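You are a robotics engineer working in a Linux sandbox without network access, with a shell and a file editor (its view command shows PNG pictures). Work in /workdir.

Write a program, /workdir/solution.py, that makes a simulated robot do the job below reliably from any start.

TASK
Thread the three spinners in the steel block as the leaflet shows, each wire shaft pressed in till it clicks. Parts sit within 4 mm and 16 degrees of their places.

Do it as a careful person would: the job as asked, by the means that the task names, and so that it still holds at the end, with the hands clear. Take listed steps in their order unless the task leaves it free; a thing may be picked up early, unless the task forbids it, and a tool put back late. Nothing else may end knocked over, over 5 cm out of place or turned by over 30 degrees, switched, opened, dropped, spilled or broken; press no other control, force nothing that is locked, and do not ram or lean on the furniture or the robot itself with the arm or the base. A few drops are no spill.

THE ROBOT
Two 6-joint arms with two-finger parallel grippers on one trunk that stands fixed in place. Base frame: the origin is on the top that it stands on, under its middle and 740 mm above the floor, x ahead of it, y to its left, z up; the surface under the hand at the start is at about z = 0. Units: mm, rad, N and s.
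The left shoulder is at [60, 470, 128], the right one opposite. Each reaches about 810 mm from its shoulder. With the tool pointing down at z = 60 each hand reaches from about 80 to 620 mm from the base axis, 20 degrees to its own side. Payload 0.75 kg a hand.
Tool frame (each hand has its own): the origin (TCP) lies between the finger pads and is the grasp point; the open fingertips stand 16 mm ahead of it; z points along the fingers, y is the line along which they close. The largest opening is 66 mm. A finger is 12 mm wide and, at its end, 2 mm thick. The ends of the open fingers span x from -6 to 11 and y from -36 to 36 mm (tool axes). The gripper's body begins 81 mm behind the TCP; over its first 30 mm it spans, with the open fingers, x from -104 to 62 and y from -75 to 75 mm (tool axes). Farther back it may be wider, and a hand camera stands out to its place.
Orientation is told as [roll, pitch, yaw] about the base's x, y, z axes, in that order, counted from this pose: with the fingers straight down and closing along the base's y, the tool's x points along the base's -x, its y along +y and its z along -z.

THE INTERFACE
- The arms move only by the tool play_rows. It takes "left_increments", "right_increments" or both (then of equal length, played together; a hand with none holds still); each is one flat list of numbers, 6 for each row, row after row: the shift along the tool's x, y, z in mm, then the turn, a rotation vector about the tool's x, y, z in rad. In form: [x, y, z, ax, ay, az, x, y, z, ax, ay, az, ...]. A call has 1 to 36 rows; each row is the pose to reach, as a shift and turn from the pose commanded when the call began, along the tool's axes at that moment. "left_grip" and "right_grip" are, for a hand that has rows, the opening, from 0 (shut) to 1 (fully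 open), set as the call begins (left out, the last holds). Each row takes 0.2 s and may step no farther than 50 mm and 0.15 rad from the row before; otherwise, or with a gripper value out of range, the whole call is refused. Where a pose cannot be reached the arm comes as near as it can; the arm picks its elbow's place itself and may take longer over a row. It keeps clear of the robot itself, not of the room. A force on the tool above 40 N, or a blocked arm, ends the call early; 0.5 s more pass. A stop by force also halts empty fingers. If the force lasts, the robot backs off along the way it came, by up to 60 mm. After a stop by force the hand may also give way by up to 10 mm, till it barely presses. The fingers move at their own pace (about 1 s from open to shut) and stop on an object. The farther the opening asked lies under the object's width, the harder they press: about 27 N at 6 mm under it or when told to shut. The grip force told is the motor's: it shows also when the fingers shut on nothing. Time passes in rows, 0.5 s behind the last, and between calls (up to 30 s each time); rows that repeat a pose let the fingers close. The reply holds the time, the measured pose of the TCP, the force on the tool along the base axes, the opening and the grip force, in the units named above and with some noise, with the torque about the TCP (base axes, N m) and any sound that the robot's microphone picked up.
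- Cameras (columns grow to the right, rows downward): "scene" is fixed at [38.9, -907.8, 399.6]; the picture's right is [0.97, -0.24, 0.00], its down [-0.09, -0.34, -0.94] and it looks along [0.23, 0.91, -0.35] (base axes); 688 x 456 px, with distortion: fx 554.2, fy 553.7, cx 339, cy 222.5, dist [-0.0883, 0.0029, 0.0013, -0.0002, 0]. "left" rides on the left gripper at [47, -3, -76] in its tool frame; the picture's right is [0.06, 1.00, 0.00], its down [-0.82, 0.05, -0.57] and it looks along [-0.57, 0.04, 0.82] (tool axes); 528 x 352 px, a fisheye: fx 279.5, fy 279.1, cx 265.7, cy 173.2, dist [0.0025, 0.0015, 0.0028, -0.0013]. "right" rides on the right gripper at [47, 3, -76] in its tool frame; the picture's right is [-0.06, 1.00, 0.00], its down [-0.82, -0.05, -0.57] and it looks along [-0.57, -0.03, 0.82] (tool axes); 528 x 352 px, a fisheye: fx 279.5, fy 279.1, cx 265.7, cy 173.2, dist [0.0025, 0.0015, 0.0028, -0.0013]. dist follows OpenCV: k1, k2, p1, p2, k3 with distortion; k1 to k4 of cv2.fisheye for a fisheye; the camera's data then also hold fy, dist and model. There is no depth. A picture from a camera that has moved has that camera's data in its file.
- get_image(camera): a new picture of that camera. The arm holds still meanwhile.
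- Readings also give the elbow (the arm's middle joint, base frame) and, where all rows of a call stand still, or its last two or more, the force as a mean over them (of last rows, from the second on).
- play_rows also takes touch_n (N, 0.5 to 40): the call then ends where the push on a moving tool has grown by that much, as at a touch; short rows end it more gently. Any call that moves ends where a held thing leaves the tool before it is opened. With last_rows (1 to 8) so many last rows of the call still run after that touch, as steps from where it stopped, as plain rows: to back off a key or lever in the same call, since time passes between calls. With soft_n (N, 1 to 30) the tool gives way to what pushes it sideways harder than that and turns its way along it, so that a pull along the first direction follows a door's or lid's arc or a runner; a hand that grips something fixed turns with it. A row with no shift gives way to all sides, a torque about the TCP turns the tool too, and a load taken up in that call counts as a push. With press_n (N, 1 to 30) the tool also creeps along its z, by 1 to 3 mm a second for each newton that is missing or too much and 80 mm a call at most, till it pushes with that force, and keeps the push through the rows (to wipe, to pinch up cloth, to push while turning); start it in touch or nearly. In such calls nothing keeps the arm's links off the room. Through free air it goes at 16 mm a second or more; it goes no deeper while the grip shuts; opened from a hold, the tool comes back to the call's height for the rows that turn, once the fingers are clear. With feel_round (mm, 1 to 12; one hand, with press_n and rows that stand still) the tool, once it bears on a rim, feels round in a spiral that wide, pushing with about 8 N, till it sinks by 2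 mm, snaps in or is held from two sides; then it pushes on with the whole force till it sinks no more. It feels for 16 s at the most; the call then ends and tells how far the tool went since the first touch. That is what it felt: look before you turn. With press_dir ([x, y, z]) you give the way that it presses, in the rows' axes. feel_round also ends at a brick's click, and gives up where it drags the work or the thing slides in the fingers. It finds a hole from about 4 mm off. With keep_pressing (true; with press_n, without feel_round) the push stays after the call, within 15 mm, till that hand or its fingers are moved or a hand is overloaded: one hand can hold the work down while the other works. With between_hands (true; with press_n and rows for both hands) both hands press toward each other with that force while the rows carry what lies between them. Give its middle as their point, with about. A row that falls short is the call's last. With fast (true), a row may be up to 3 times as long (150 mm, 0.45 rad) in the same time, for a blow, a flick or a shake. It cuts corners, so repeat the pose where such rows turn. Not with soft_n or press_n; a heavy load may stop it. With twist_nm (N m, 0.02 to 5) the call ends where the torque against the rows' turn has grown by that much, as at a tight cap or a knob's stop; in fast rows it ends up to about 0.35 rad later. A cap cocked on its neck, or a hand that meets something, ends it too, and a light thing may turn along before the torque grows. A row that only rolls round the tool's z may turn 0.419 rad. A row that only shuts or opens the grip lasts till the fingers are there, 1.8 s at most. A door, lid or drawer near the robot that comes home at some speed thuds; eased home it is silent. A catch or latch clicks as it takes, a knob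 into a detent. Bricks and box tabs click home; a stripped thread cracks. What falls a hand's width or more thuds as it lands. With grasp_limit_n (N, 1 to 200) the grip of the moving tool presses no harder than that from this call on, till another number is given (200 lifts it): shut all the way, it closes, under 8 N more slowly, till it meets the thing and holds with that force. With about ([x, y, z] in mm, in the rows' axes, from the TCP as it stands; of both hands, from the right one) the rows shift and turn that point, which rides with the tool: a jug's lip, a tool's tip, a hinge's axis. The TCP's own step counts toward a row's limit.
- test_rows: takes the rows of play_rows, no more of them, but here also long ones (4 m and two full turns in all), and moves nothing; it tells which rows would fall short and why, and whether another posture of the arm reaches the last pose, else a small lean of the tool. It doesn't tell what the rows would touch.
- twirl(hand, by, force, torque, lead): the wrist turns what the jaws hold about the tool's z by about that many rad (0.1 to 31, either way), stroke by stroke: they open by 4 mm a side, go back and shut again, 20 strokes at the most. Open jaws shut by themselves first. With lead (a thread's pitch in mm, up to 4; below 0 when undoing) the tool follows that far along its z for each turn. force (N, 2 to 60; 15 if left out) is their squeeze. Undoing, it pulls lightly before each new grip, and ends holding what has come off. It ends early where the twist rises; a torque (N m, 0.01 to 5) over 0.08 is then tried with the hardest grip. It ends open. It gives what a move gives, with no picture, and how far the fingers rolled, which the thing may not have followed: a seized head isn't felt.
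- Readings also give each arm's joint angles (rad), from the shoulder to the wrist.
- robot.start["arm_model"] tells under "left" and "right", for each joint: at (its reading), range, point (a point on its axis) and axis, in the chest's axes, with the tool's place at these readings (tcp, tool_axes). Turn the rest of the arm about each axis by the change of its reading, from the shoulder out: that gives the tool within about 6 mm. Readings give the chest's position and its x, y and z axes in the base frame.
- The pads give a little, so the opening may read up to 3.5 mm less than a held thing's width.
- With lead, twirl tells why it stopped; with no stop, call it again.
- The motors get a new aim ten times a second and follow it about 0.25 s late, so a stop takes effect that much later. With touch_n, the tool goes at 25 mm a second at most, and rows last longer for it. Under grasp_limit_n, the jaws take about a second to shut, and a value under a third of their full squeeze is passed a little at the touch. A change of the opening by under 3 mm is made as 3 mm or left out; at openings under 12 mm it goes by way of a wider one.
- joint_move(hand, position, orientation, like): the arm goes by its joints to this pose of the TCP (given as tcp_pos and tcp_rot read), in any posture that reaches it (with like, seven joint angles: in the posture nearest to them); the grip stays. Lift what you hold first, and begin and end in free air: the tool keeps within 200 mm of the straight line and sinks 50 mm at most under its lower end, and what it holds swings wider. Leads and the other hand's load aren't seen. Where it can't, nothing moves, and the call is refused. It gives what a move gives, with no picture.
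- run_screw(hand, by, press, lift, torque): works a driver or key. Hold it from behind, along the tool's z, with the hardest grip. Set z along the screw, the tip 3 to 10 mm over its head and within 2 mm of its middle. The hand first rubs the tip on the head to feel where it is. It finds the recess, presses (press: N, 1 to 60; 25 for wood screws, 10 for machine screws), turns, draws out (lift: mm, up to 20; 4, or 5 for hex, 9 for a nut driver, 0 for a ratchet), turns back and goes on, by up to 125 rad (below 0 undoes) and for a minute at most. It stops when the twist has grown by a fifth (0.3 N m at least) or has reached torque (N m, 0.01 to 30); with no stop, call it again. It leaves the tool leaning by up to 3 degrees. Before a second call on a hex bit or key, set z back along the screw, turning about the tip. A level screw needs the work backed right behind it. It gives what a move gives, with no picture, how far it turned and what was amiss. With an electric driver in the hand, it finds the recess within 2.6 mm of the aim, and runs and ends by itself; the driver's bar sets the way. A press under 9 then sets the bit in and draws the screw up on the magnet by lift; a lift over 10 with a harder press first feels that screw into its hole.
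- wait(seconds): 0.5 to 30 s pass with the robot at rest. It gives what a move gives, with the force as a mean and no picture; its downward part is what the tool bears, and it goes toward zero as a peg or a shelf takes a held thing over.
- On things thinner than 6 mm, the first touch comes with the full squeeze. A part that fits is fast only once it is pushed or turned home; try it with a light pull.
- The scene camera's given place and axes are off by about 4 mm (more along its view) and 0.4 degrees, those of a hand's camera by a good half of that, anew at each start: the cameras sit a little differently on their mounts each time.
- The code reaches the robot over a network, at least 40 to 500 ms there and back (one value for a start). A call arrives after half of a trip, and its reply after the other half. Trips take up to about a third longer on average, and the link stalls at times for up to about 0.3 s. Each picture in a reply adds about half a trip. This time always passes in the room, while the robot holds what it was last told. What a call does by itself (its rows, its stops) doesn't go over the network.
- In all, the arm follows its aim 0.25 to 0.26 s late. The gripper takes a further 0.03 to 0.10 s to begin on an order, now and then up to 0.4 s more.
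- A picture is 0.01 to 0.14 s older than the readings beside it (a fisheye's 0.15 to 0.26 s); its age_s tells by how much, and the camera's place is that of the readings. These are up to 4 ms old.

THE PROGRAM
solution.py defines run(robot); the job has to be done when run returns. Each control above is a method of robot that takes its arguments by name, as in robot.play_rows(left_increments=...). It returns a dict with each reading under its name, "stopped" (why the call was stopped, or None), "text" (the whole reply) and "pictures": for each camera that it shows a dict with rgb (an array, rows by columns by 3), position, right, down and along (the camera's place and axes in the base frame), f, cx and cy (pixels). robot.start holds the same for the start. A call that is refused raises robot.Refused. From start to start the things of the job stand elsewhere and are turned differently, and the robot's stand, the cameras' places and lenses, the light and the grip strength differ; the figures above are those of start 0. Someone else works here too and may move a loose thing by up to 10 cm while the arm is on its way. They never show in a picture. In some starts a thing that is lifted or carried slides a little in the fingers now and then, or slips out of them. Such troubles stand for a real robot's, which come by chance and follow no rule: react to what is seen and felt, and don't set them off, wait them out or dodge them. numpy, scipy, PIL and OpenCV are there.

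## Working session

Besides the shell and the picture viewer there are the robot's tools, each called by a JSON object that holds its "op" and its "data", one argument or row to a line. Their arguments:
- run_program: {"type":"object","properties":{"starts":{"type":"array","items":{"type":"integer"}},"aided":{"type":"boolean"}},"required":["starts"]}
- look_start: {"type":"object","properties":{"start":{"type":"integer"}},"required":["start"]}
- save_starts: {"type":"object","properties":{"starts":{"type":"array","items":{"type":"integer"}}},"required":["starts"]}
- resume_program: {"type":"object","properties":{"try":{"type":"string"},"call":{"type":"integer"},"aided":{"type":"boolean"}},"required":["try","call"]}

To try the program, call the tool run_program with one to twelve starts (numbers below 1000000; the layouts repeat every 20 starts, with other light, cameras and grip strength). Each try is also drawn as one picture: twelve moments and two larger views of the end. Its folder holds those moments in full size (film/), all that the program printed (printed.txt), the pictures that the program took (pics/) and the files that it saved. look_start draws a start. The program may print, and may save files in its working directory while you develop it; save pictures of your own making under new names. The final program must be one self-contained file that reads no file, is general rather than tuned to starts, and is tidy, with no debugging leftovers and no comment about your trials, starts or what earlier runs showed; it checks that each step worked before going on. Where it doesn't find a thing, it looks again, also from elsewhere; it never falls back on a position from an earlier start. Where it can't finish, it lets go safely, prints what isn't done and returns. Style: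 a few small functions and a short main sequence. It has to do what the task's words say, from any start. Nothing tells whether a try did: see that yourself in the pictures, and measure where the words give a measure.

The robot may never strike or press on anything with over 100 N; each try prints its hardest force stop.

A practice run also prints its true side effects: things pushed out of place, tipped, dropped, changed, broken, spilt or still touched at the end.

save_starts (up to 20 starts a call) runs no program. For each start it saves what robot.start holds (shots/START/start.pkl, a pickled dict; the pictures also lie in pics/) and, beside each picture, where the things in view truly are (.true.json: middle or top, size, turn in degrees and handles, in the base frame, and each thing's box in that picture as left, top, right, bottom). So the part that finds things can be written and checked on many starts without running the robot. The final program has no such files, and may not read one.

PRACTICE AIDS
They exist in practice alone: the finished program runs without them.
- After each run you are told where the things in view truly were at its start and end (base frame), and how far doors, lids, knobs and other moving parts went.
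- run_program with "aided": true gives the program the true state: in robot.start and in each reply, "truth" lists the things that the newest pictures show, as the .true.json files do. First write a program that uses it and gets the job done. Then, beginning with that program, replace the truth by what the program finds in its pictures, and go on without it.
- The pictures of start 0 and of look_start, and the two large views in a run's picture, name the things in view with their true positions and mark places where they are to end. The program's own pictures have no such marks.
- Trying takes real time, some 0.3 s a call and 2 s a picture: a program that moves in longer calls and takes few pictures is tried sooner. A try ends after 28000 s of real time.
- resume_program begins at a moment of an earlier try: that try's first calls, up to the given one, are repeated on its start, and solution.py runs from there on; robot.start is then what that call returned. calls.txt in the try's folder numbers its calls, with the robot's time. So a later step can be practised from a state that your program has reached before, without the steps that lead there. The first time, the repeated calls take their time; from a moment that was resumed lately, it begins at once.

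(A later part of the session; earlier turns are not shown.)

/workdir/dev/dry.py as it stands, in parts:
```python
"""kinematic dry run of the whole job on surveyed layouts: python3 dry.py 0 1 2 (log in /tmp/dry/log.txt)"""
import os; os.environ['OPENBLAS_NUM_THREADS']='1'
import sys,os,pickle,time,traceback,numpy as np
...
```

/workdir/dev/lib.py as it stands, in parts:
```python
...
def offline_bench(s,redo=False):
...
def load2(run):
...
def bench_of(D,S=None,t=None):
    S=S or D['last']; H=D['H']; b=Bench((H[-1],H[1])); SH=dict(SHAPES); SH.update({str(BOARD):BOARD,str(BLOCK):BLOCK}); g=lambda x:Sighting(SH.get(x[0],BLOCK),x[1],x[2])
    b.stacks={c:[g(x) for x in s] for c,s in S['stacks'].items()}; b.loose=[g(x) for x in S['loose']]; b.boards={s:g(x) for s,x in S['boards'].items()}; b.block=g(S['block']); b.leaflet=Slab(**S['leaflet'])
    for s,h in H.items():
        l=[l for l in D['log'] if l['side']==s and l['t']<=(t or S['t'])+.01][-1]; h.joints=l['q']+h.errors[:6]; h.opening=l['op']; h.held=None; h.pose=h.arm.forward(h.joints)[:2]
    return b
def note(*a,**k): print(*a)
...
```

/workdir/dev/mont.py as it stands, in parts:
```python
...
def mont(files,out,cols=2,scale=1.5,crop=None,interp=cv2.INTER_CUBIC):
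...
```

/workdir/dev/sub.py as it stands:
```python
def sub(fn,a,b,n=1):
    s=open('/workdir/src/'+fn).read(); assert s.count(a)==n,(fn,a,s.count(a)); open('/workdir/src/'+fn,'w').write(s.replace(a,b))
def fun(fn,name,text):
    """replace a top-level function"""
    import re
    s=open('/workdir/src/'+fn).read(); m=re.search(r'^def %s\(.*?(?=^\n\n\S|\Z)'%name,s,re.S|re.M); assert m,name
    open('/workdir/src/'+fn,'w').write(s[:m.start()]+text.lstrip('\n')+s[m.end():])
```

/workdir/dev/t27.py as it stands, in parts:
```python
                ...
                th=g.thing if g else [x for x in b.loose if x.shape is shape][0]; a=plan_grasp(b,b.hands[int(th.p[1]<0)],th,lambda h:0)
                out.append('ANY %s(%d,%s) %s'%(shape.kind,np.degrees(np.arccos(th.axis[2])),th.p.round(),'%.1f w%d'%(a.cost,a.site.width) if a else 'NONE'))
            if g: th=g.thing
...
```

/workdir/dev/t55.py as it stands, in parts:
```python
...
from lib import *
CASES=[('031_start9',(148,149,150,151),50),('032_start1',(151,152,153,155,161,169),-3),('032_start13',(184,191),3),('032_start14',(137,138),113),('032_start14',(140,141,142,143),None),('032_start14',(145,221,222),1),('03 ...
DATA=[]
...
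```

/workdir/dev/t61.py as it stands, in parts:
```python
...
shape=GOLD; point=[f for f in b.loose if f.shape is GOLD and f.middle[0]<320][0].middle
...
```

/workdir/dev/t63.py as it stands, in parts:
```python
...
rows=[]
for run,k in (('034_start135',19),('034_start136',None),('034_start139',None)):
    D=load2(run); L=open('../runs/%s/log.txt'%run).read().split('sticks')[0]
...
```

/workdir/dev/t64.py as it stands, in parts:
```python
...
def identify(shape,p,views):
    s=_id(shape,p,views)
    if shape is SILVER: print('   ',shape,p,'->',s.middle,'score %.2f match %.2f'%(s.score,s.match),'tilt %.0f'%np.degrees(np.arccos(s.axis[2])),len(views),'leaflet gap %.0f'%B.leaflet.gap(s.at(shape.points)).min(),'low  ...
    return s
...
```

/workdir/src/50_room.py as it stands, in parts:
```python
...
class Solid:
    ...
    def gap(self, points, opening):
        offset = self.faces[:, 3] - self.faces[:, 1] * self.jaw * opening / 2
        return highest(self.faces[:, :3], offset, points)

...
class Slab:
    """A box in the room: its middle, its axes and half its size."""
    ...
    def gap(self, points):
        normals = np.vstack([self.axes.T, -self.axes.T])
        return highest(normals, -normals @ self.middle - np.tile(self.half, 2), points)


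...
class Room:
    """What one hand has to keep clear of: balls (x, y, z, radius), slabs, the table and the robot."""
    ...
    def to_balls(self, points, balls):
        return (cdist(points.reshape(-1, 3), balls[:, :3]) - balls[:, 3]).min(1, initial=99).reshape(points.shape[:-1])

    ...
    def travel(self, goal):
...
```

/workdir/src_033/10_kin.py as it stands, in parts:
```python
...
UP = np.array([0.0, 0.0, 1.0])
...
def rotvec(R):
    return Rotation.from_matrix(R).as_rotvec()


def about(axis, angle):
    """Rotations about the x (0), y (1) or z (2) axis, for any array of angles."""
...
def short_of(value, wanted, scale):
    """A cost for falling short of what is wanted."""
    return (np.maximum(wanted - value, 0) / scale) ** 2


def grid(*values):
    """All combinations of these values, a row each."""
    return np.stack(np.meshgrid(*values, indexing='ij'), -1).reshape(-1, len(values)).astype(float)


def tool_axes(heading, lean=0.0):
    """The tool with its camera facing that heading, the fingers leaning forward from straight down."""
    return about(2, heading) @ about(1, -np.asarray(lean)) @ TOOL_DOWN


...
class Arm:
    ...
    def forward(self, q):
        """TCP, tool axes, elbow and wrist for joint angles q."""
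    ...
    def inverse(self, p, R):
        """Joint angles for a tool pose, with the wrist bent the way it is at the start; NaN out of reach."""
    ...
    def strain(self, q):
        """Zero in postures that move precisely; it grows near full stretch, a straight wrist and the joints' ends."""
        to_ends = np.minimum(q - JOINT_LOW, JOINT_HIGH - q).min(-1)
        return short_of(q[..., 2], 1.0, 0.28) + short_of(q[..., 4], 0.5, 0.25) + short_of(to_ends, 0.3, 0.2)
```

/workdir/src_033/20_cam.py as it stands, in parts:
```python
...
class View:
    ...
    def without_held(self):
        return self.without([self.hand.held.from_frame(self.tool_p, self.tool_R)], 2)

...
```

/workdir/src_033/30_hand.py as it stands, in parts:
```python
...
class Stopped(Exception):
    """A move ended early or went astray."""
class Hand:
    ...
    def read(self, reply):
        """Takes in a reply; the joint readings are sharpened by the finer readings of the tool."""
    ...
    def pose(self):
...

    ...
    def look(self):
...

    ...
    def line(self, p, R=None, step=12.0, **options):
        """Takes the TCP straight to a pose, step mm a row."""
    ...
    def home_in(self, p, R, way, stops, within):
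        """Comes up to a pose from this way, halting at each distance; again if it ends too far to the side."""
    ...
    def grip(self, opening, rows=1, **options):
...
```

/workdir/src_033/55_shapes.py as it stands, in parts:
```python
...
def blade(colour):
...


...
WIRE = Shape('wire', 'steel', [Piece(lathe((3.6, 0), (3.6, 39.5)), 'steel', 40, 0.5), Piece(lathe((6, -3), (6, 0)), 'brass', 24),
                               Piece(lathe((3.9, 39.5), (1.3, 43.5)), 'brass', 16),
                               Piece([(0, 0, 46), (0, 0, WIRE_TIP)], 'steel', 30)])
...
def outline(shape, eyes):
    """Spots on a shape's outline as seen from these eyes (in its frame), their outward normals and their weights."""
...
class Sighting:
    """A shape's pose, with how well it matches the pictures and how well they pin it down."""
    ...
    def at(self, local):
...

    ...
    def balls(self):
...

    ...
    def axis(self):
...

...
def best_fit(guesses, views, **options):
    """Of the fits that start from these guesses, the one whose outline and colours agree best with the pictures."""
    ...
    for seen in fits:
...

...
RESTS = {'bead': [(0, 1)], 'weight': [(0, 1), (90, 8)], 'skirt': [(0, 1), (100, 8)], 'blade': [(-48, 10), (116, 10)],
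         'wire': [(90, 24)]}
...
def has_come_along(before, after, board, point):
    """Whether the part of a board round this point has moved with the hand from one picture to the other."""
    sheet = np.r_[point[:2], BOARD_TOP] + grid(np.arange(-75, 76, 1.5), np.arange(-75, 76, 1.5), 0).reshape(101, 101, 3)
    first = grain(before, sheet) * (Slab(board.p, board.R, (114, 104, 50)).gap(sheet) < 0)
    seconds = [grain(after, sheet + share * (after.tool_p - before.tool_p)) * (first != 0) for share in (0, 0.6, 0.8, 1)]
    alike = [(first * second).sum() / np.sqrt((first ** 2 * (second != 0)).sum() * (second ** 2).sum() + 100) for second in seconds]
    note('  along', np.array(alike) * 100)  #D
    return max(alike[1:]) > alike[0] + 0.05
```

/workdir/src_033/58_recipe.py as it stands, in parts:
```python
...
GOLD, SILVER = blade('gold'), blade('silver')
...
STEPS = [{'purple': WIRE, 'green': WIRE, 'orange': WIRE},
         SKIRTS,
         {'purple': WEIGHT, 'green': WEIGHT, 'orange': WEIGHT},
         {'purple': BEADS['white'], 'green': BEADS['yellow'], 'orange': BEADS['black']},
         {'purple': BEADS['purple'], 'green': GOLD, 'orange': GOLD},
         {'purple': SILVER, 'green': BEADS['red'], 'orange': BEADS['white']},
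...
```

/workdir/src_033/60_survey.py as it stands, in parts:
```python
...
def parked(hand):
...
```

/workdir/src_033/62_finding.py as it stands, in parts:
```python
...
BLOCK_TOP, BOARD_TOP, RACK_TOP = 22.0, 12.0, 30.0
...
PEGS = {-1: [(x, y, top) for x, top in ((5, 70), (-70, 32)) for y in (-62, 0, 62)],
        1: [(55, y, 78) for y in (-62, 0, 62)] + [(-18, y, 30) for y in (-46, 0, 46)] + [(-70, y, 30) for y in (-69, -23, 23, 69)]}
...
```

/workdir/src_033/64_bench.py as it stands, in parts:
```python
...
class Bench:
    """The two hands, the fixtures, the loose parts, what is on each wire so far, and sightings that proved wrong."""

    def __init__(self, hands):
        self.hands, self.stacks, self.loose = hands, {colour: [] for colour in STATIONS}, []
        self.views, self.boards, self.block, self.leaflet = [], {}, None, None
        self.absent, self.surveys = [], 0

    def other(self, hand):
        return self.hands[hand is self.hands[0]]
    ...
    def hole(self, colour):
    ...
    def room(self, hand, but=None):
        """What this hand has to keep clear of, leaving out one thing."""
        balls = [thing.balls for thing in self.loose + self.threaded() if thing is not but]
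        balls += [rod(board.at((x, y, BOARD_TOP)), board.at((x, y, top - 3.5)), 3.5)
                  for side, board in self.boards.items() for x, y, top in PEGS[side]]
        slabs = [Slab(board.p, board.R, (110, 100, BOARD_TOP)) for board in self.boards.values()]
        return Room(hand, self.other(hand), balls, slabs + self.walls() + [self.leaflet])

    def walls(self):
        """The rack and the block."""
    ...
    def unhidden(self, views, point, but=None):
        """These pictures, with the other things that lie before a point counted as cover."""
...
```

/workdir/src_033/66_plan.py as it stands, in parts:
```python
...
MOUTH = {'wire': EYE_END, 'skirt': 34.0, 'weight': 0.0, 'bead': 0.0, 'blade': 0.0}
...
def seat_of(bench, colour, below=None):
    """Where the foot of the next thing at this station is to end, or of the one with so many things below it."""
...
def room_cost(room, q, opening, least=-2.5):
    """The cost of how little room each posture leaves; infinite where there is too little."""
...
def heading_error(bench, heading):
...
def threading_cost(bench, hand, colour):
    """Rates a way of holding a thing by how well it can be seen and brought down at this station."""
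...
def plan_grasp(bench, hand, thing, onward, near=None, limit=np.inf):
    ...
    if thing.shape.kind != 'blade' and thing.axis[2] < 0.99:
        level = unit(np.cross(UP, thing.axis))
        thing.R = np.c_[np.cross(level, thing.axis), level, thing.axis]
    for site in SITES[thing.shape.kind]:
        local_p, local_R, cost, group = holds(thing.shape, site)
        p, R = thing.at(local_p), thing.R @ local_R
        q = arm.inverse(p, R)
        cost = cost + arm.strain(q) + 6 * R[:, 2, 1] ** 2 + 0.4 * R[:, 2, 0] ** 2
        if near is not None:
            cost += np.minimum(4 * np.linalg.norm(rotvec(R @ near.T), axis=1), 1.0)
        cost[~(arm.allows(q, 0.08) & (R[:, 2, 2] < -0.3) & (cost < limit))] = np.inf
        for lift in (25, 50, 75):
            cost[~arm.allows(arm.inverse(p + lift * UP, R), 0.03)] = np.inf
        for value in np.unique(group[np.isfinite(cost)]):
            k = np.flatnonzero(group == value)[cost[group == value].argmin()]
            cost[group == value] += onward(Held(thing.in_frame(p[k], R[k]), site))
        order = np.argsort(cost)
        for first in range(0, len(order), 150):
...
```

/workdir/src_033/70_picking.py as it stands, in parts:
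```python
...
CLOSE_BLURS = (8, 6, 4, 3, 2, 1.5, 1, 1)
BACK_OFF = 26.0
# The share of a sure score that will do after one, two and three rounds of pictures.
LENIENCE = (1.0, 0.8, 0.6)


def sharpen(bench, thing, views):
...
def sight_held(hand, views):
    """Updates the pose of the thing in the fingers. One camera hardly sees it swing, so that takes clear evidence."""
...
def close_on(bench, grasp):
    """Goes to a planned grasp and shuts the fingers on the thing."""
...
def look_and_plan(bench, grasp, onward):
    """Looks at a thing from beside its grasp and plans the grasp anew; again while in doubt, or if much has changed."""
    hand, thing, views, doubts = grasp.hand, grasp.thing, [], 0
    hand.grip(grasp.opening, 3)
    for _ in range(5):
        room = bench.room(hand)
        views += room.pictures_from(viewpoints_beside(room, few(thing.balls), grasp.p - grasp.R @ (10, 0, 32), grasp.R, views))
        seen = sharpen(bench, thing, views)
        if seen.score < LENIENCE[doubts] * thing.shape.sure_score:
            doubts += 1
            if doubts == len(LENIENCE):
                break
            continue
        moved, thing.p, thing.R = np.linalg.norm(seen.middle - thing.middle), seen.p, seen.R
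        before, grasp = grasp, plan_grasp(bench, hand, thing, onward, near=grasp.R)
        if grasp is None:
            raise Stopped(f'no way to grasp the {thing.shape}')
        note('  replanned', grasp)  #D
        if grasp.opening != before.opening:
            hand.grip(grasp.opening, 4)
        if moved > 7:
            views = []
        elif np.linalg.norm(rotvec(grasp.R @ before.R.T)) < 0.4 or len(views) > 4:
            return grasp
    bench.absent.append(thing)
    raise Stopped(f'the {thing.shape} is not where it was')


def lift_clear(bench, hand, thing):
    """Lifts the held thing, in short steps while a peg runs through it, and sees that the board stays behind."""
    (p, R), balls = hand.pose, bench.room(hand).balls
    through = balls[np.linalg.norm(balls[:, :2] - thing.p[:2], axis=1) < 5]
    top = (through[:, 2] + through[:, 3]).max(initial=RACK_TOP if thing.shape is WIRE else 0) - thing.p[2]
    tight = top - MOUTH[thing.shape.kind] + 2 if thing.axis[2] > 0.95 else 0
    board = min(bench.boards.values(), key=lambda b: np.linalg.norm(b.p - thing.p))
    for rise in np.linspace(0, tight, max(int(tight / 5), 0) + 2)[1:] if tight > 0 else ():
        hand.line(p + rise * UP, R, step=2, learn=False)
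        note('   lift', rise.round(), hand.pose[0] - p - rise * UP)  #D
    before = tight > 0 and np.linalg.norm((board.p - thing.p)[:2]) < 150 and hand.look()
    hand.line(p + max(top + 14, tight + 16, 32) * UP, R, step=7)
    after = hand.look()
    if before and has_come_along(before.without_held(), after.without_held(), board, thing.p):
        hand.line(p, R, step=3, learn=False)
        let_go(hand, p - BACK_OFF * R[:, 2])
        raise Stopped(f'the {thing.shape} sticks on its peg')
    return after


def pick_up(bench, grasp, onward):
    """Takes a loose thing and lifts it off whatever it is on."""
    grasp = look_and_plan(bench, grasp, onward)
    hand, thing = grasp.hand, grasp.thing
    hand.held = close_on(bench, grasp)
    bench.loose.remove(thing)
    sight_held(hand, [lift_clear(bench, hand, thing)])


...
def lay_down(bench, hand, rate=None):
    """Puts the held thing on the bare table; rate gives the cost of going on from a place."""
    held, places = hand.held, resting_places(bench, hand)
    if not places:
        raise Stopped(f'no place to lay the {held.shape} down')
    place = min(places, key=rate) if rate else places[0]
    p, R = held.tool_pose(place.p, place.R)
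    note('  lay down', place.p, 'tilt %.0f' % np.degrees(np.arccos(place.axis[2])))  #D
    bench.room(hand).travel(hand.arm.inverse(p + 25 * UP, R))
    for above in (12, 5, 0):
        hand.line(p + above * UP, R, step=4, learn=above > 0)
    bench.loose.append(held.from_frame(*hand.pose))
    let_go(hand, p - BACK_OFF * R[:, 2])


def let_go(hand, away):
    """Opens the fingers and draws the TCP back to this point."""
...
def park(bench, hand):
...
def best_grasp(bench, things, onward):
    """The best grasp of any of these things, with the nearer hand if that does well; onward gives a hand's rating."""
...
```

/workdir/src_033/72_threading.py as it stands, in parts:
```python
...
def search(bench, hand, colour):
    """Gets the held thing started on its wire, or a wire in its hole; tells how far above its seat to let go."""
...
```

```bash
cd /workdir && python3 - <<'E'
import sys; sys.path.insert(0,'dev')
from sub import *
fun('70_picking.py','lift_clear','''def lift_clear(bench, hand, thing):
    """Lifts the held thing, in short steps while a peg runs through it; sets it back if the board comes along."""
    (p, R), balls = hand.pose, bench.room(hand).balls
    through = balls[np.linalg.norm(balls[:, :2] - thing.p[:2], axis=1) < 5]
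    top = (through[:, 2] + through[:, 3]).max(initial=RACK_TOP if thing.shape is WIRE else 0) - thing.p[2]
    tight = top - MOUTH[thing.shape.kind] + 2
    board = min(bench.boards.values(), key=lambda b: np.linalg.norm(b.p - thing.p))
    if thing.axis[2] > 0.95 and tight > 5 and np.linalg.norm((board.p - thing.p)[:2]) < 150:
        for rise in np.linspace(0, tight, int(tight / 5) + 2)[1:]:
            hand.line(p + rise * UP, R, step=2, learn=False)
            note('   lift', rise.round(), hand.pose[0] - p - rise * UP)  #D
        before = hand.look().without_held()
        hand.line(p + (tight + 16) * UP, R, step=7)
        if has_come_along(before, hand.look().without_held(), board, thing.p):
            hand.line(p, R, step=3, learn=False)
            return False
    hand.line(p + max(top + 14, tight + 16, 32) * UP, R, step=7)
    return True
''')
sub('70_picking.py','''    sight_held(hand, [lift_clear(bench, hand, thing)])
''','''    if not lift_clear(bench, hand, thing):
        let_go(hand, grasp.p - BACK_OFF * grasp.R[:, 2])
        raise Stopped(f'the {thing.shape} sticks on its peg')
    sight_held(hand, [hand.look()])
''')
sub('55_shapes.py','''    return max(alike[1:]) > alike[0] + 0.05''','''    return seconds[0].any() and max(alike[1:]) > max(alike[0], 0.15) + 0.12''')
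E
cat >> dev/lib.py <<'E'
RUN_OF={12:'034_start132',13:'032_start13',14:'034_start134',15:'034_start135',16:'034_start136',17:'032_start17',18:'034_start138',19:'034_start139',2:'034_start122',4:'034_start124',10:'034_start130'}
def any_bench(s):
    """bench of layout s at the start, hands parked"""
    if s in RUN_OF:
        D=load2(RUN_OF[s]); b=bench_of(D,D['points'][0])
    else: b,D=offline_bench(s)
    for h in b.hands: h.joints=parked(h); h.opening=66; h.held=None; h.pose=h.arm.forward(h.joints)[:2]
    return b,D
def fake_stacks(b,nsteps):
    """books the first steps as done"""
    for step in STEPS[:nsteps]:
        for c,sh in step.items():
            if len(b.stacks[c])<=STEPS.index(step):
                own=[x for x in b.loose if x.shape is sh]
                if own and sh.kind!='blade': b.loose.remove(own[0])
                b.stacks[c].append(Sighting(sh,seat_of(b,c),about(2,-heading_error(b,0.))))
def top_view(b,centre,mm=200,px=400,extra=()):
    im=np.full((px,px,3),255,np.uint8); f=lambda P:np.c_[px/2-(P[:,1]-centre[1])*px/mm,px/2-(P[:,0]-centre[0])*px/mm].astype(np.int32)
    for x,col in [(x,(150,200,230)) for x in b.boards.values()]+[(b.block,(160,160,160))]: cv2.fillConvexPoly(im,cv2.convexHull(f(x.at(x.shape.pieces[0].points))),col)
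    g=grid(np.arange(-mm/2,mm/2,mm/px*2)+centre[0],np.arange(-mm/2,mm/2,mm/px*2)+centre[1],3); 
    for u in f(g[b.leaflet.gap(g)<0]): cv2.circle(im,tuple(map(int,u)),1,(200,200,120),-1)
    for side,bd in b.boards.items():
        for x,y,t in PEGS[side]: cv2.circle(im,tuple(map(int,f(bd.at([(x,y,0)]))[0])),int(3.5*px/mm),(0,0,0) if t>50 else (90,90,90),-1)
    for x in list(b.loose)+list(extra):
        for k,pc in enumerate(x.shape.pieces):
            if pc.hull: cv2.polylines(im,[cv2.convexHull(f(x.at(pc.points)))],True,(0,0,255) if x in extra else (200,0,0) if x.shape.kind=='blade' else (0,120,0),1)
    return im
E
cat > dev/t70.py <<'E'
import os; os.environ['OPENBLAS_NUM_THREADS']='1'
from lib import *
ims=[]
for s in map(int,sys.argv[1:]):
    b,D=any_bench(s); fake_stacks(b,4)
    for x in [x for x in b.loose if x.shape.kind=='blade']:
        cs=[]
        for c in (['purple'] if x.shape is SILVER else ['green','orange']):
            g=best_grasp(b,[x],lambda h:threading_cost(b,h,c)); cs.append(g.cost if g else 99)
        g=best_grasp(b,[x],lambda h:(lambda held:0.))
        t='%d %s %s | %s'%(s,x.shape.colour,np.round(cs,1),'%.1f w%d'%(g.cost,g.site.width) if g else None)
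        print(t,x.p.round(),'tilt %.0f'%np.degrees(np.arccos(x.axis[2])),flush=True)
        if max(cs)>5.5:
            im=top_view(b,x.middle,160,300); cv2.putText(im,t,(2,12),0,.4,(0,0,0),1); cv2.imwrite('/tmp/aw_%02d_%d.png'%(s,b.loose.index(x)),im)
E
cd dev; rm -f /tmp/aw_*; (python3 t70.py 0 1 2 3 4 5 6 7 8 9 > /tmp/a.txt 2>&1 &  python3 t70.py 10 11 12 13 14 15 16 17 18 19 > /tmp/b.txt 2>&1; wait); cat /tmp/a.txt /tmp/b.txt; ls /tmp/aw_* | wc -l; sed -n 1,20p mont.py
```

```text
0 gold [ 8.8  9. ] | 5.0 w8 [ 399. -249.   15.] tilt 50
0 gold [ 7.2  7.2] | 4.0 w8 [ 387. -434.    3.] tilt 47
0 silver [ 5.6] | 0.2 w8 [ 452. -299.   14.] tilt 118
1 gold [ 8.5  7.8] | 5.0 w8 [ 464. -351.    3.] tilt 63
1 gold [ 7.1  6.8] | 4.0 w8 [ 391. -193.    4.] tilt 66
1 silver [ 5.4] | 1.6 w8 [ 368. -403.    4.] tilt 64
2 gold [ 5.4  5.2] | 1.0 w8 [305. -98.   3.] tilt 49
2 gold [ 7.7  7.5] | 3.8 w8 [ 345. -287.    3.] tilt 65
2 silver [ 5.6] | 1.6 w8 [ 347. -240.    4.] tilt 63
3 gold [ 5.3  4.4] | 2.3 w8 [ 390. -281.   15.] tilt 50
3 gold [ 5.9  5.9] | 0.1 w8 [ 445. -150.   14.] tilt 116
3 silver [ 4.4] | 0.7 w8 [ 352. -210.   26.] tilt 117
4 gold [ 7.  7.] | 3.7 w8 [ 388. -199.    4.] tilt 65
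4 gold [ 6.6  7. ] | 2.1 w8 [ 276. -205.   15.] tilt 48
4 silver [ 5.6] | 1.8 w8 [ 349. -284.   14.] tilt 33
5 gold [ 6.8  7.1] | 3.0 w8 [ 296. -306.   13.] tilt 36
5 gold [ 5.3  5.4] | 1.3 w8 [ 235. -165.   14.] tilt 49
5 silver [ 5.7] | 1.6 w8 [ 360. -152.    4.] tilt 64
6 gold [ 4.9  5. ] | 1.9 w8 [ 247. -145.   15.] tilt 49
6 gold [ 7.1  6.9] | 1.3 w8 [ 192. -324.   14.] tilt 49
6 silver [ 15.7] | 12.2 w8 [ 274. -249.   15.] tilt 49
7 gold [ 15.1  15.1] | 6.5 w32 [ 386. -194.   15.] tilt 45
7 gold [ 7.9  7.3] | 4.1 w8 [ 348. -208.   15.] tilt 48
7 silver [ 5.3] | 1.4 w8 [ 402. -306.    4.] tilt 50
8 gold [ 5.9  5.8] | 2.1 w8 [ 231. -121.    4.] tilt 64
8 gold [ 6.9  6.9] | 0.1 w8 [ 412. -314.   13.] tilt 117
8 silver [ 5.4] | 1.3 w8 [ 163. -101.    3.] tilt 49
9 gold [ 5.8  5.6] | 1.7 w8 [ 444. -374.    4.] tilt 64
9 gold [ 7.8  7.9] | 1.6 w8 [ 288. -375.   30.] tilt 102
9 silver [ 12.2] | 6.2 w8 [ 342. -341.   15.] tilt 49
10 gold [  9.6  10.2] | 4.4 w8 [ 478. -180.    3.] tilt 65
10 gold [ 19.9  20.6] | 12.3 w32 [ 409. -330.    3.] tilt 65
10 silver [ 99] | 1.3 w8 [ 488. -216.   14.] tilt 117
11 gold [ 6.3  6.3] | 2.7 w8 [ 356. -201.   15.] tilt 48
11 gold [ 4.9  4.7] | 1.3 w8 [ 248. -420.    1.] tilt 50
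11 silver [ 4.4] | 0.9 w8 [ 366. -367.   15.] tilt 50
12 gold [ 5.1  5.1] | 1.0 w8 [ 337. -388.    3.] tilt 49
12 gold [ 7.9  8.4] | 2.7 w8 [ 248. -340.    3.] tilt 65
12 silver [ 99] | None [ 404. -188.    6.] tilt 56
13 gold [ 13.   12.3] | 9.4 w8 [294. -92.  15.] tilt 59
13 gold [ 5.4  5.2] | 1.1 w8 [ 434. -158.    3.] tilt 49
13 silver [ 6.9] | 3.1 w8 [ 289. -225.   15.] tilt 48
14 gold [ 9.8  9.5] | 5.7 w8 [ 355. -315.   15.] tilt 48
14 gold [ 7.1  6.8] | 3.2 w8 [ 371. -169.    4.] tilt 64
14 silver [ 6.3] | 2.5 w8 [ 479. -205.    4.] tilt 48
15 gold [ 5.9  5.7] | 2.1 w8 [ 237. -150.    2.] tilt 65
15 gold [ 4.9  4.5] | 0.8 w8 [ 421. -210.   15.] tilt 48
15 silver [ 6.5] | 1.7 w8 [ 463. -174.    3.] tilt 49
16 gold [ 6.5  6.2] | 2.6 w8 [ 335. -347.   13.] tilt 33
16 gold [ 5.9  5.9] | 2.3 w8 [ 273. -410.    3.] tilt 66
16 silver [ 5.2] | 1.6 w8 [ 418. -274.   15.] tilt 34
17 gold [ 6.1  6.2] | 2.3 w8 [ 291. -176.   14.] tilt 50
17 gold [ 8.9  7.9] | 0.2 w8 [ 454. -287.   13.] tilt 117
17 silver [ 4.9] | 1.2 w8 [ 130. -177.    2.] tilt 49
18 gold [ 6.2  6. ] | 2.5 w8 [ 357. -204.   14.] tilt 36
18 gold [ 4.9  4.9] | 1.9 w8 [ 326. -366.   12.] tilt 35
18 silver [ 6.4] | 0.3 w8 [ 448. -452.   13.] tilt 120
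19 gold [ 9.6  8.9] | 4.0 w32 [ 338. -134.    3.] tilt 65
19 gold [ 5.7  4.7] | 1.7 w8 [ 227. -417.    3.] tilt 49
19 silver [ 99] | 12.8 w32 [ 454. -234.   35.] tilt 48
44
import cv2,sys,numpy as np
def mont(files,out,cols=2,scale=1.5,crop=None,interp=cv2.INTER_CUBIC):
    ims=[]
    for f in files:
        im=cv2.imread(f) if isinstance(f,str) else f
        if crop: im=im[crop[1]:crop[3],crop[0]:crop[2]]
        im=cv2.resize(im,None,fx=scale,fy=scale,interpolation=interp)
        if isinstance(f,str): cv2.putText(im,f.split('/')[-1][:-4],(3,14),0,0.5,(0,255,255),1)
        ims.append(im)
    h=max(i.shape[0] for i in ims); w=max(i.shape[1] for i in ims)
    ims=[cv2.copyMakeBorder(i,0,h-i.shape[0],0,w-i.shape[1],0) for i in ims]
    while len(ims)%cols: ims.append(np.zeros_like(ims[0]))
    cv2.imwrite(out,np.vstack([np.hstack(ims[i:i+cols]) for i in range(0,len(ims),cols)]))
if __name__=='__main__':
    import argparse
    a=argparse.ArgumentParser(); a.add_argument('files',nargs='+'); a.add_argument('-o',default='/workdir/pics/m.png'); a.add_argument('-c',type=int,default=2); a.add_argument('-s',type=float,default=1.5); a.add_argument('-r',default=None)
    a=a.parse_args(); mont(a.files,a.o,a.c,a.s,[int(x) for x in a.r.split(',')] if a.r else None)
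```

```bash
cd /workdir/dev && cat > t71.py <<'E'
import os; os.environ['OPENBLAS_NUM_THREADS']='1'
from lib import *
ims=[]
for s,P in [(0,(399,-249)),(1,(464,-351)),(6,(274,-249)),(7,(386,-194)),(9,(342,-341)),(10,(478,-180)),(10,(409,-330)),(12,(404,-188)),(13,(294,-92)),(14,(355,-315)),(19,(338,-134)),(17,(454,-287))]:
    b,D=any_bench(s); x=min(b.loose,key=lambda x:np.linalg.norm(x.p[:2]-P))
    im=top_view(b,x.middle,170,330); cv2.putText(im,'%d %s z%.0f'%(s,x.shape.colour,x.p[2]),(2,12),0,.45,(0,0,0),1); cv2.rectangle(im,(0,0),(329,329),(0,0,0)); ims.append(im)
mont(ims,'/workdir/pics/m.png',4,1)
E
python3 t71.py
```

```text
(no output)
```

View /workdir/pics/m.png

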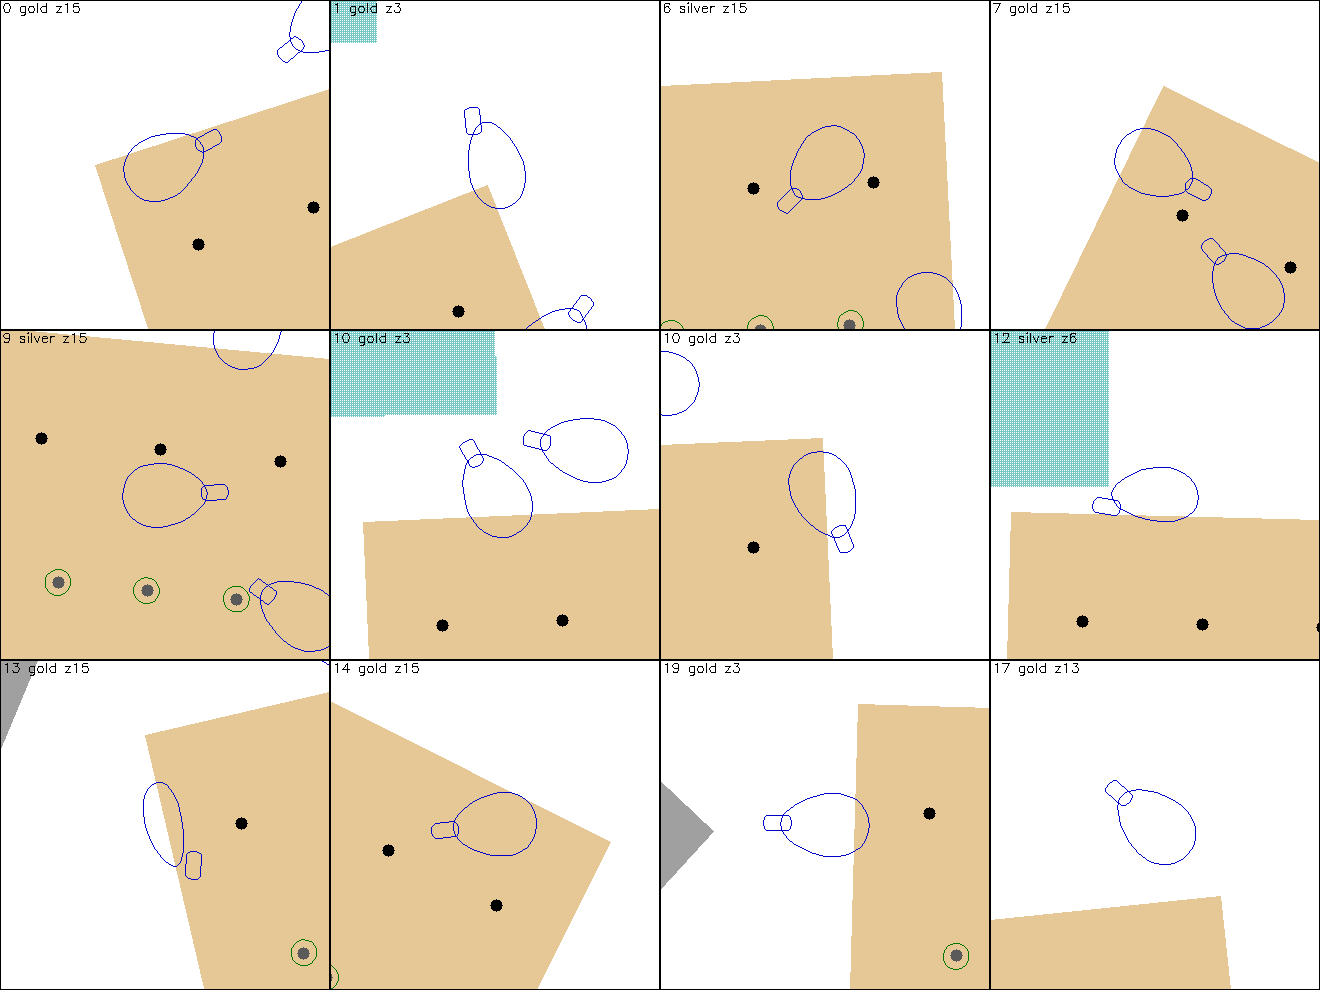

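```bash
cd /workdir && python3 - <<'E'
import sys; sys.path.insert(0,'dev')
from sub import *
fun('70_picking.py','fetch','''def slides(bench, room, thing):
    """Shifts along which a lying blade meets nothing, each with the pose in which it would then rest; the roomiest first."""
    def gaps(points):
        return np.min([room.to_balls(points, room.balls)] + [slab.gap(points) for slab in room.slabs], 0)

    points, found = thing.balls[::3, :3], []
    tilt = RESTS['blade'][int(thing.axis[2] < 0)][0]
    R = about(2, np.arctan2(thing.R[1, 1], thing.R[0, 1]) - np.pi / 2) @ about(1, np.radians(tilt))
    floor = BOARD_TOP * (points[:, 2].min() > BOARD_TOP - 4)
    for heading, length in grid(np.arange(16) * np.pi / 8, (25, 40, 60, 85)):
        shift = length * about(2, heading)[:, 0]
        place = Sighting(thing.shape, thing.middle + shift - R @ thing.shape.middle, R)
        place.p[2] += floor - place.at(thing.shape.points)[:, 2].min()
        on_way = gaps(points + 2 * UP + np.linspace(0, 1, 12)[:, None, None] * shift).min(1)
        under = np.min([slab.gap(place.balls[:, :3] * [1, 1, 0] + 6 * UP) for slab in bench.decks()], 0)
        if on_way.min() > min(on_way[0], 0) - 1.5 and (under.max() < 0 if floor else under.min() > 2):
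            round_sleeve = gaps(place.at(6 * UP) + np.array([[0, 0, 2.0], [0, 0, 30], [0, 0, 60]]))
            found.append((short_of(round_sleeve, (25, 40, 55), 10)[bool(floor):].sum() + length / 60, shift, place))
    return [entry[1:] for entry in sorted(found, key=lambda entry: entry[0])]


def plan_slide(bench, hand, thing, rate):
    """The best way to slide a blade under the shut fingertips: a cost, the TCP at both ends, its axes, the blade's pose."""
    room, plans = bench.room(hand, but=thing), []
    R = tool_axes(*np.radians(grid(np.arange(0, 360, 15), (0, 15, 30))).T)
    for shift, place in slides(bench, room, thing):
        ends = np.array([thing.middle, place.middle])[:, None] + 3 * UP - R @ FINGERTIPS
        path = np.vstack([[ends[0] + 30 * UP], np.linspace(*ends, 6), [ends[1] + 30 * UP]])
        q = hand.arm.inverse(path, R)
        costs = np.max([room_cost(room, at, 0.0, 0.0) + hand.arm.strain(at) for at in q], 0) + 12 * (1 + R[:, 2, 2])
        costs[~(abs(np.diff(q, axis=0)).max((0, 2)) < 0.5)] = np.inf
        if np.isfinite(costs.min()):
            plans.append((costs.min() + rate(place), *ends[:, costs.argmin()], R[costs.argmin()], place))
        if len(plans) == 6:
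            break
    return min(plans, key=lambda plan: plan[0], default=(np.inf,))


def slide(bench, thing, rate):
    """Slides a blade that lies too hemmed in for the fingers to a freer place; tells whether there was a way."""
    hand = min(bench.hands, key=lambda h: np.linalg.norm(thing.p - h.arm.shoulder))
    plan = plan_slide(bench, hand, thing, rate)
    if np.isinf(plan[0]):
        return False
    _, start, end, R, place = plan
    note(' slide', thing.shape, thing.p, 'by', end - start, 'cost %.1f' % plan[0], 'slant %.0f' % np.degrees(np.arccos(-R[2, 2])))  #D
    hand.grip(0, 6)
    bench.room(hand).travel(hand.arm.inverse(start + 30 * UP, R))
    hand.home_in(start + 5 * UP, R, UP, (10, 0), 1.5)
    for goal in (start - 5 * UP, end - 5 * UP):
        hand.line(goal, R, step=3, learn=False)
        note('   at', hand.pose[0] - goal)  #D
    hand.line(end + 30 * UP, R, step=5, learn=False)
    thing.p, thing.R = place.p, place.R
    park(bench, hand)
    return True


def fetch(bench, colour, shape):
    """Gets a thing into a hand in a way that lets it be threaded; one that lies awkwardly is moved elsewhere first."""
    def onward(hand):
        return threading_cost(bench, hand, colour)

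    def anyhow(hand):
        return lambda held: 0.0

    for worst in (7.0, 9.0, 11.0, 15.0, 25.0):
        things = [thing for thing in bench.loose if thing.shape is shape]
        things = [thing for thing in things if np.linalg.norm((thing.p - bench.hole(colour))[:2]) < 5] or things
        if not things:
            raise Stopped(f'no {shape} in sight')
        grasp = best_grasp(bench, things, onward)
        note(' plan', grasp)  #D
        shift = None if cost_of(grasp) < worst else best_grasp(bench, things, anyhow)
        if cost_of(grasp) < max(worst, min(cost_of(shift), HEMMED_IN) + 2):
            if pick_up(bench, grasp, onward(grasp.hand)):
                return grasp.hand
        elif (shape.kind == 'blade' and cost_of(shift) > HEMMED_IN and worst < 15
              and any(slide(bench, thing, rating(bench, thing, anyhow)) for thing in things)):
            continue
        elif shift:
            note(' shift', shift)  #D
            if pick_up(bench, shift, anyhow(shift.hand)):
                lay_down(bench, shift.hand, rating(bench, shift.thing, onward))
                park(bench, shift.hand)
    raise Stopped(f'no way to grasp the {shape}')
''')
sub('70_picking.py','''def slides(bench''','''def cost_of(grasp):
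    return grasp.cost if grasp else np.inf


def rating(bench, thing, onward):
    """Rates another place for a thing by the best grasp that it would allow there."""
    def rate(place):
        loose, bench.loose = bench.loose, [other for other in bench.loose if other is not thing]
        grasp, bench.loose = best_grasp(bench, [place], onward), loose
        return cost_of(grasp)
    return rate


def slides(bench''')
sub('70_picking.py','''BACK_OFF = 26.0
''','''BACK_OFF = 26.0
FINGERTIPS = np.array([2.25, 0, 16])
# The cost of a grasp from which on the fingers are likely to miss a blade.
HEMMED_IN = 6.0
''')
fun('70_picking.py','pick_up','''def pick_up(bench, planned, onward):
    """Takes a loose thing and lifts it off whatever it is on, unless a close look speaks against the planned grasp."""
    hand, thing, grasp = planned.hand, planned.thing, look_and_plan(bench, planned, onward)
    if cost_of(grasp) > max(planned.cost + 3, HEMMED_IN):
        park(bench, hand)
        return False
    bench.missed.append(grasp)
    hand.held = close_on(bench, grasp)
    bench.loose.remove(thing)
    if not lift_clear(bench, hand, thing):
        let_go(hand, grasp.p - BACK_OFF * grasp.R[:, 2])
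        raise Stopped(f'the {thing.shape} sticks on its peg')
    sight_held(hand, [hand.look()])
    bench.missed.pop()
    return True
''')
sub('70_picking.py','''        if grasp is None:
            raise Stopped(f'no way to grasp the {thing.shape}')
        note('  replanned', grasp)  #D
''','''        note('  replanned', grasp)  #D
        if grasp is None:
            return None
''')
sub('72_threading.py','''    if grasp is None:
        raise Stopped(f'no way to grasp the {thing.shape}')
    hand = grasp.hand
    grasp = look_and_plan(bench, grasp, onward(hand))
''','''    grasp = grasp and look_and_plan(bench, grasp, onward(grasp.hand))
    if grasp is None:
        raise Stopped(f'no way to grasp the {thing.shape}')
    hand = grasp.hand
''')
sub('64_bench.py','''        self.absent, self.surveys = [], 0''','''        self.absent, self.missed, self.surveys = [], [], 0''')
sub('64_bench.py','''what is on each wire so far, and sightings that proved wrong."""''','''what is on each wire, and sightings and grasps that failed."""''')
sub('64_bench.py','''        slabs = [Slab(board.p, board.R, (110, 100, BOARD_TOP)) for board in self.boards.values()]
        return Room(hand, self.other(hand), balls, slabs + self.walls() + [self.leaflet])
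''','''        return Room(hand, self.other(hand), balls, self.decks() + self.walls() + [self.leaflet])

    def decks(self):
        return [Slab(board.p, board.R, (110, 100, BOARD_TOP)) for board in self.boards.values()]
''')
sub('66_plan.py','''        if near is not None:
''','''        for missed in bench.missed:
            cost += 4 * (np.linalg.norm(p - missed.p, axis=1) < 12) * (abs(R[..., 1] @ missed.R[:, 1]) > 0.9)
        if near is not None:
''')
E
grep -n "def short_of" -A4 src/10_kin.py; grep -n "def tool_axes" -A6 src/10_kin.py;  grep -n "def grid" -A4 src/10_kin.py; grep -n "def strain" -A10 src/10_kin.py
cat > dev/t72.py <<'E'
import os; os.environ['OPENBLAS_NUM_THREADS']='1'
from lib import *
ims=[]
for s,P in [(0,(399,-249)),(6,(274,-249)),(7,(386,-194)),(9,(342,-341)),(10,(409,-330)),(12,(404,-188)),(13,(294,-92)),(14,(355,-315))]:
    b,D=any_bench(s); fake_stacks(b,4); x=min(b.loose,key=lambda x:np.linalg.norm(x.p[:2]-P)); t=time.time()
    h=b.hands[1]; r=rating(b,x,lambda h:(lambda held:0.)); n=len(slides(b,b.room(h,but=x),x)); pl=plan_slide(b,h,x,r)
    print(s,n,'%.1f'%pl[0],(pl[2]-pl[1],'%.1f'%r(pl[4]),np.degrees(np.arccos(-pl[3][2,2]))) if len(pl)>1 else '','%.0fs'%(time.time()-t))
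    im=top_view(b,x.middle,220,330,pl[4:]); cv2.putText(im,'%d %s z%.0f'%(s,x.shape.colour,x.p[2]),(2,12),0,.45,(0,0,0),1); cv2.rectangle(im,(0,0),(329,329),(0,0,0)); ims.append(im)
mont(ims,'/workdir/pics/m.png',4,1)
E
cd dev && python3 t72.py
```

```text
56:def short_of(value, wanted, scale):
57-    """A cost for falling short of what is wanted."""
58-    return (np.maximum(wanted - value, 0) / scale) ** 2
59-
60-
66:def tool_axes(heading, lean=0.0):
67-    """The tool with its camera facing that heading, the fingers leaning forward from straight down."""
68-    return about(2, heading) @ about(1, -np.asarray(lean)) @ TOOL_DOWN
69-
70-
71-JOINT_LOW = np.array([-3.054, -1.815, 0.25, -3.054, 0.18, -3.054])
72-JOINT_HIGH = np.array([3.054, 1.221, 3.106, 3.054, 2.199, 3.054])
61:def grid(*values):
62-    """All combinations of these values, a row each."""
63-    return np.stack(np.meshgrid(*values, indexing='ij'), -1).reshape(-1, len(values)).astype(float)
64-
65-
116:    def strain(self, q):
117-        """Zero in postures that move precisely; it grows near full stretch, a straight wrist and the joints' ends."""
118-        to_ends = np.minimum(q - JOINT_LOW, JOINT_HIGH - q).min(-1)
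119-        return short_of(q[..., 2], 1.0, 0.28) + short_of(q[..., 4], 0.5, 0.25) + short_of(to_ends, 0.3, 0.2)
120-
121-
0 12 4.5 (array([  0.  , -25.  ,  -0.08]), '3.6', np.float64(14.999999999999996)) 4s
6 25 6.1 (array([23.1 , -9.57,  0.01]), '4.5', np.float64(29.999999999999993)) 8s
7 12 4.0 (array([-85.  ,   0.  ,   1.48]), '2.4', np.float64(29.999999999999993)) 4s
9 35 2.7 (array([-22.96, -55.43,   0.17]), '1.9', np.float64(14.999999999999996)) 4s
10 25 0.8 (array([  0.  , -40.  ,  -6.21]), '0.8', np.float64(0.0)) 2s
12 12 2.1 (array([ 32.53, -78.53,  -2.55]), '1.5', np.float64(14.999999999999996)) 3s
13 22 1.2 (array([-42.43,  42.43,  -7.61]), '0.8', np.float64(14.999999999999996)) 3s
14 15 5.4 (array([ 15.31,  36.96,   0.25]), '5.0', np.float64(14.999999999999996)) 6s
```

```bash
cd /workdir && cat dev/show.py; grep -n "sharpen gold\|sharpen silver\|!!!!\|plan \|shift \|shut" runs/034_start124/log.txt | sed -n '/gold/,$p' | cut -c1-220 | head -30
```

```text
"""show.py run fit-numbers... -> pics/show.png"""
from lib import *
ims=[]
for a in sys.argv[1:]:
    if '_' in a: D=load2(a); continue
    s,vs=D['fitted'](int(a)); mm=max(1.5*np.ptp(s.shape.points,axis=0).max(),45); mm=min(mm,110)
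    X=s.middle if s.shape is not WIRE else s.at((0,0,30))
    ims+=[draw(v,s,X,mm,250,'#%s v%d %s'%(a,v.number,s.shape.kind)) for v in vs[-4:]]
mont(ims,'/workdir/pics/show.png',min(len(ims),6),1)
319: 1316  plan right gold blade at [ 276.3 -205.5   14.6] tilt 48 cost 7.4 w8 op21 lean -20 slant 28 pad [ 2.5 14.5]
320: 1316  shift right gold blade at [ 276.3 -205.5   14.6] tilt 48 cost 2.1 w8 op21 lean -20 slant 28 pad [ 2.5 14.5]
321: 1329   sharpen gold blade score 0.48 match 0.56 moved [ 0.6  1.0 -0.1] turned 179.1 tilt 94.4 low 12.1 #83
323: 1350   shut 0.0 off [-0.1 -1.0 -1.8] [ 0.1  0.1 -0.4]
324: 1353 !!!!! the fingers missed the gold blade ['attempt', 'fetch', 'pick_up', 'close_on']
325: 1482  plan right gold blade at [ 276.3 -204.7   14.4] tilt 48 cost 7.2 w8 op21 lean -20 slant 28 pad [ 2.5 14.5]
326: 1482  shift right gold blade at [ 276.3 -204.7   14.4] tilt 48 cost 2.0 w8 op21 lean -20 slant 28 pad [ 2.5 14.5]
327: 1503   sharpen gold blade score 0.48 match 0.56 moved [0.4 0.2 0.3] turned 179.7 tilt 94.4 low 12.3 #84
329: 1514   shut 0.0 off [ 0.2 -0.8 -1.3] [-0.1  0.3  0.0]
330: 1518 !!!!! the fingers missed the gold blade ['attempt', 'fetch', 'pick_up', 'close_on']
331: 1643  plan right gold blade at [ 276.7 -205.2   14.5] tilt 49 cost 7.4 w8 op21 lean -20 slant 29 pad [ 2.5 14.5]
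332: 1643  shift right gold blade at [ 276.7 -205.2   14.5] tilt 49 cost 2.0 w8 op21 lean -20 slant 29 pad [ 2.5 14.5]
333: 1664   sharpen gold blade score 0.46 match 0.54 moved [ 0.4 -0.0  0.0] turned 179.8 tilt 94.6 low 12.2 #85
335: 1676   shut 0.0 off [ 0.5 -0.7 -1.7] [-0.3  0.3  0.0]
336: 1679 !!!!! the fingers missed the gold blade ['attempt', 'fetch', 'pick_up', 'close_on']
337: 1808  plan right gold blade at [ 277.8 -205.4   14.2] tilt 48 cost 7.6 w8 op21 lean -20 slant 28 pad [ 2.5 14.5]
338: 1808  shift right gold blade at [ 277.8 -205.4   14.2] tilt 48 cost 2.0 w8 op21 lean -20 slant 28 pad [ 2.5 14.5]
339: 1832   sharpen gold blade score 0.47 match 0.55 moved [ 0.3 -0.3  0.6] turned 178.5 tilt 94.4 low 12.1 #86
341: 1843   shut 0.0 off [-0.2 -1.6 -1.7] [-0.2  0.2 -0.0]
342: 1847 !!!!! the fingers missed the gold blade ['attempt', 'fetch', 'pick_up', 'close_on']
343: 1974  plan right gold blade at [ 277.7 -205.8   14.1] tilt 49 cost 7.3 w8 op21 lean -20 slant 29 pad [ 2.5 14.5]
344: 1974  shift right gold blade at [ 277.7 -205.8   14.1] tilt 49 cost 1.9 w8 op21 lean -20 slant 29 pad [ 2.5 14.5]
345: 1996   sharpen gold blade score 0.44 match 0.52 moved [ 0.4 -0.1  0.2] turned 179.5 tilt 94.9 low 12.2 #87
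347: 2007   shut 0.0 off [ 0.7 -0.5 -1.4] [-0.1  0.4 -0.0]
348: 2010 !!!!! the fingers missed the gold blade ['attempt', 'fetch', 'pick_up', 'close_on']
```

```bash
cd /workdir/dev && cat > t73.py <<'E'
"""blade close-ups: the fit from the prior pose against the best of all rests"""
import os; os.environ['OPENBLAS_NUM_THREADS']='1'
from lib import *
import re
def shown(seen,views):
    w=outline(seen.shape,(np.array([v.p for v in views])-seen.p)@seen.R)[2]
    return w[:,60:88].mean()
for run in sys.argv[1:]:
    D=load2(run); L=open('/workdir/runs/%s/log.txt'%run).read().splitlines()
    for i,l in enumerate(L):
        m=re.search(r'^ *(\d+) +sharpen \w+ blade.*#(\d+)$',l)
        if not m: continue
        s,views=D['fitted'](int(m[2])); t=int(m[1])
        if s.p[2]>60: continue
        S=[p for p in D['points'] if p['t']<=t][-1]; b=bench_of(D,S)
        pri=min([x for x in b.loose if x.shape is s.shape],key=lambda x:np.linalg.norm(x.middle-s.middle),default=None)
        if pri is None or np.linalg.norm(pri.middle-s.middle)>12: continue
        views=b.unhidden(views,pri.middle,but=pri); o=dict(shift=6.0,swivel=.2,blurs=CLOSE_BLURS)
        a=best_fit([Sighting(s.shape,pri.p+d,pri.R) for d in grid((-7,0,7),(-7,0,7),0)],views,**o); c=best_fit([identify(s.shape,pri.middle,views)],views,**o)
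        nxt=[x for x in L[i:i+8] if ' shut ' in x]; d=np.degrees(np.linalg.norm(rotvec(a.R@c.R.T)))
        f=lambda x:'%.2f m%.2f vis%.2f tilt%4.0f'%(x.score,x.match,shown(x,views),np.degrees(np.arccos(x.axis[2])))
        print(run[-9:],m[2],s.shape.colour[:4],len(views),'prior',f(a),'turned %3.0f'%np.degrees(np.linalg.norm(rotvec(a.R@pri.R.T))),'| other',f(c) if d>25 else '(same)','| took %3.0f'%np.degrees(np.arccos(s.axis[2])),nxt[0].split()[2] if nxt else '-',flush=True)
E
R=$(cd ../runs; ls -d 032_* 034_*); A=$(echo $R | cut -d' ' -f1-11); B=$(echo $R | cut -d' ' -f12-); (python3 t73.py $A > /tmp/a.txt 2>&1 & python3 t73.py $B > /tmp/b.txt 2>&1; wait); cat /tmp/a.txt /tmp/b.txt | grep -v "(same)"; cat /tmp/a.txt /tmp/b.txt | grep -c "(same)";  cat /tmp/a.txt /tmp/b.txt | grep "(same)" | grep -o "vis...." | sort | uniq -c | tr '\n' ' '
```

```text
_start124 83 gold 2 prior 0.41 m0.51 vis1.00 tilt  48 turned   1 | other 0.48 m0.56 vis0.05 tilt  94 | took  94 0.0
_start124 84 gold 2 prior 0.43 m0.51 vis1.00 tilt  48 turned   2 | other 0.49 m0.56 vis0.05 tilt  94 | took  94 0.0
_start124 85 gold 2 prior 0.42 m0.51 vis1.00 tilt  49 turned   2 | other 0.47 m0.55 vis0.00 tilt  95 | took  95 0.0
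_start124 86 gold 2 prior 0.41 m0.50 vis1.00 tilt  49 turned   2 | other 0.47 m0.55 vis0.05 tilt  94 | took  94 0.0
_start124 87 gold 2 prior 0.40 m0.49 vis1.00 tilt  49 turned   2 | other 0.44 m0.51 vis0.07 tilt  95 | took  95 0.0
_start139 124 silv 4 prior 0.31 m0.46 vis1.00 tilt  40 turned  13 | other 0.21 m0.38 vis0.98 tilt 133 | took  40 -
44
      1 vis0.39       4 vis0.45       2 vis0.48       2 vis0.50       4 vis0.52       4 vis0.54       2 vis0.55       1 vis0.57       2 vis0.59       1 vis0.62       1 vis0.64       2 vis0.66       4 vis0.68       1 vis0.70       1 vis0.71       3 vis0.73       1 vis0.75       1 vis0.79       1 vis0.84       1 vis0.86       2 vis0.89       1 vis0.96       2 vis1.00 
```

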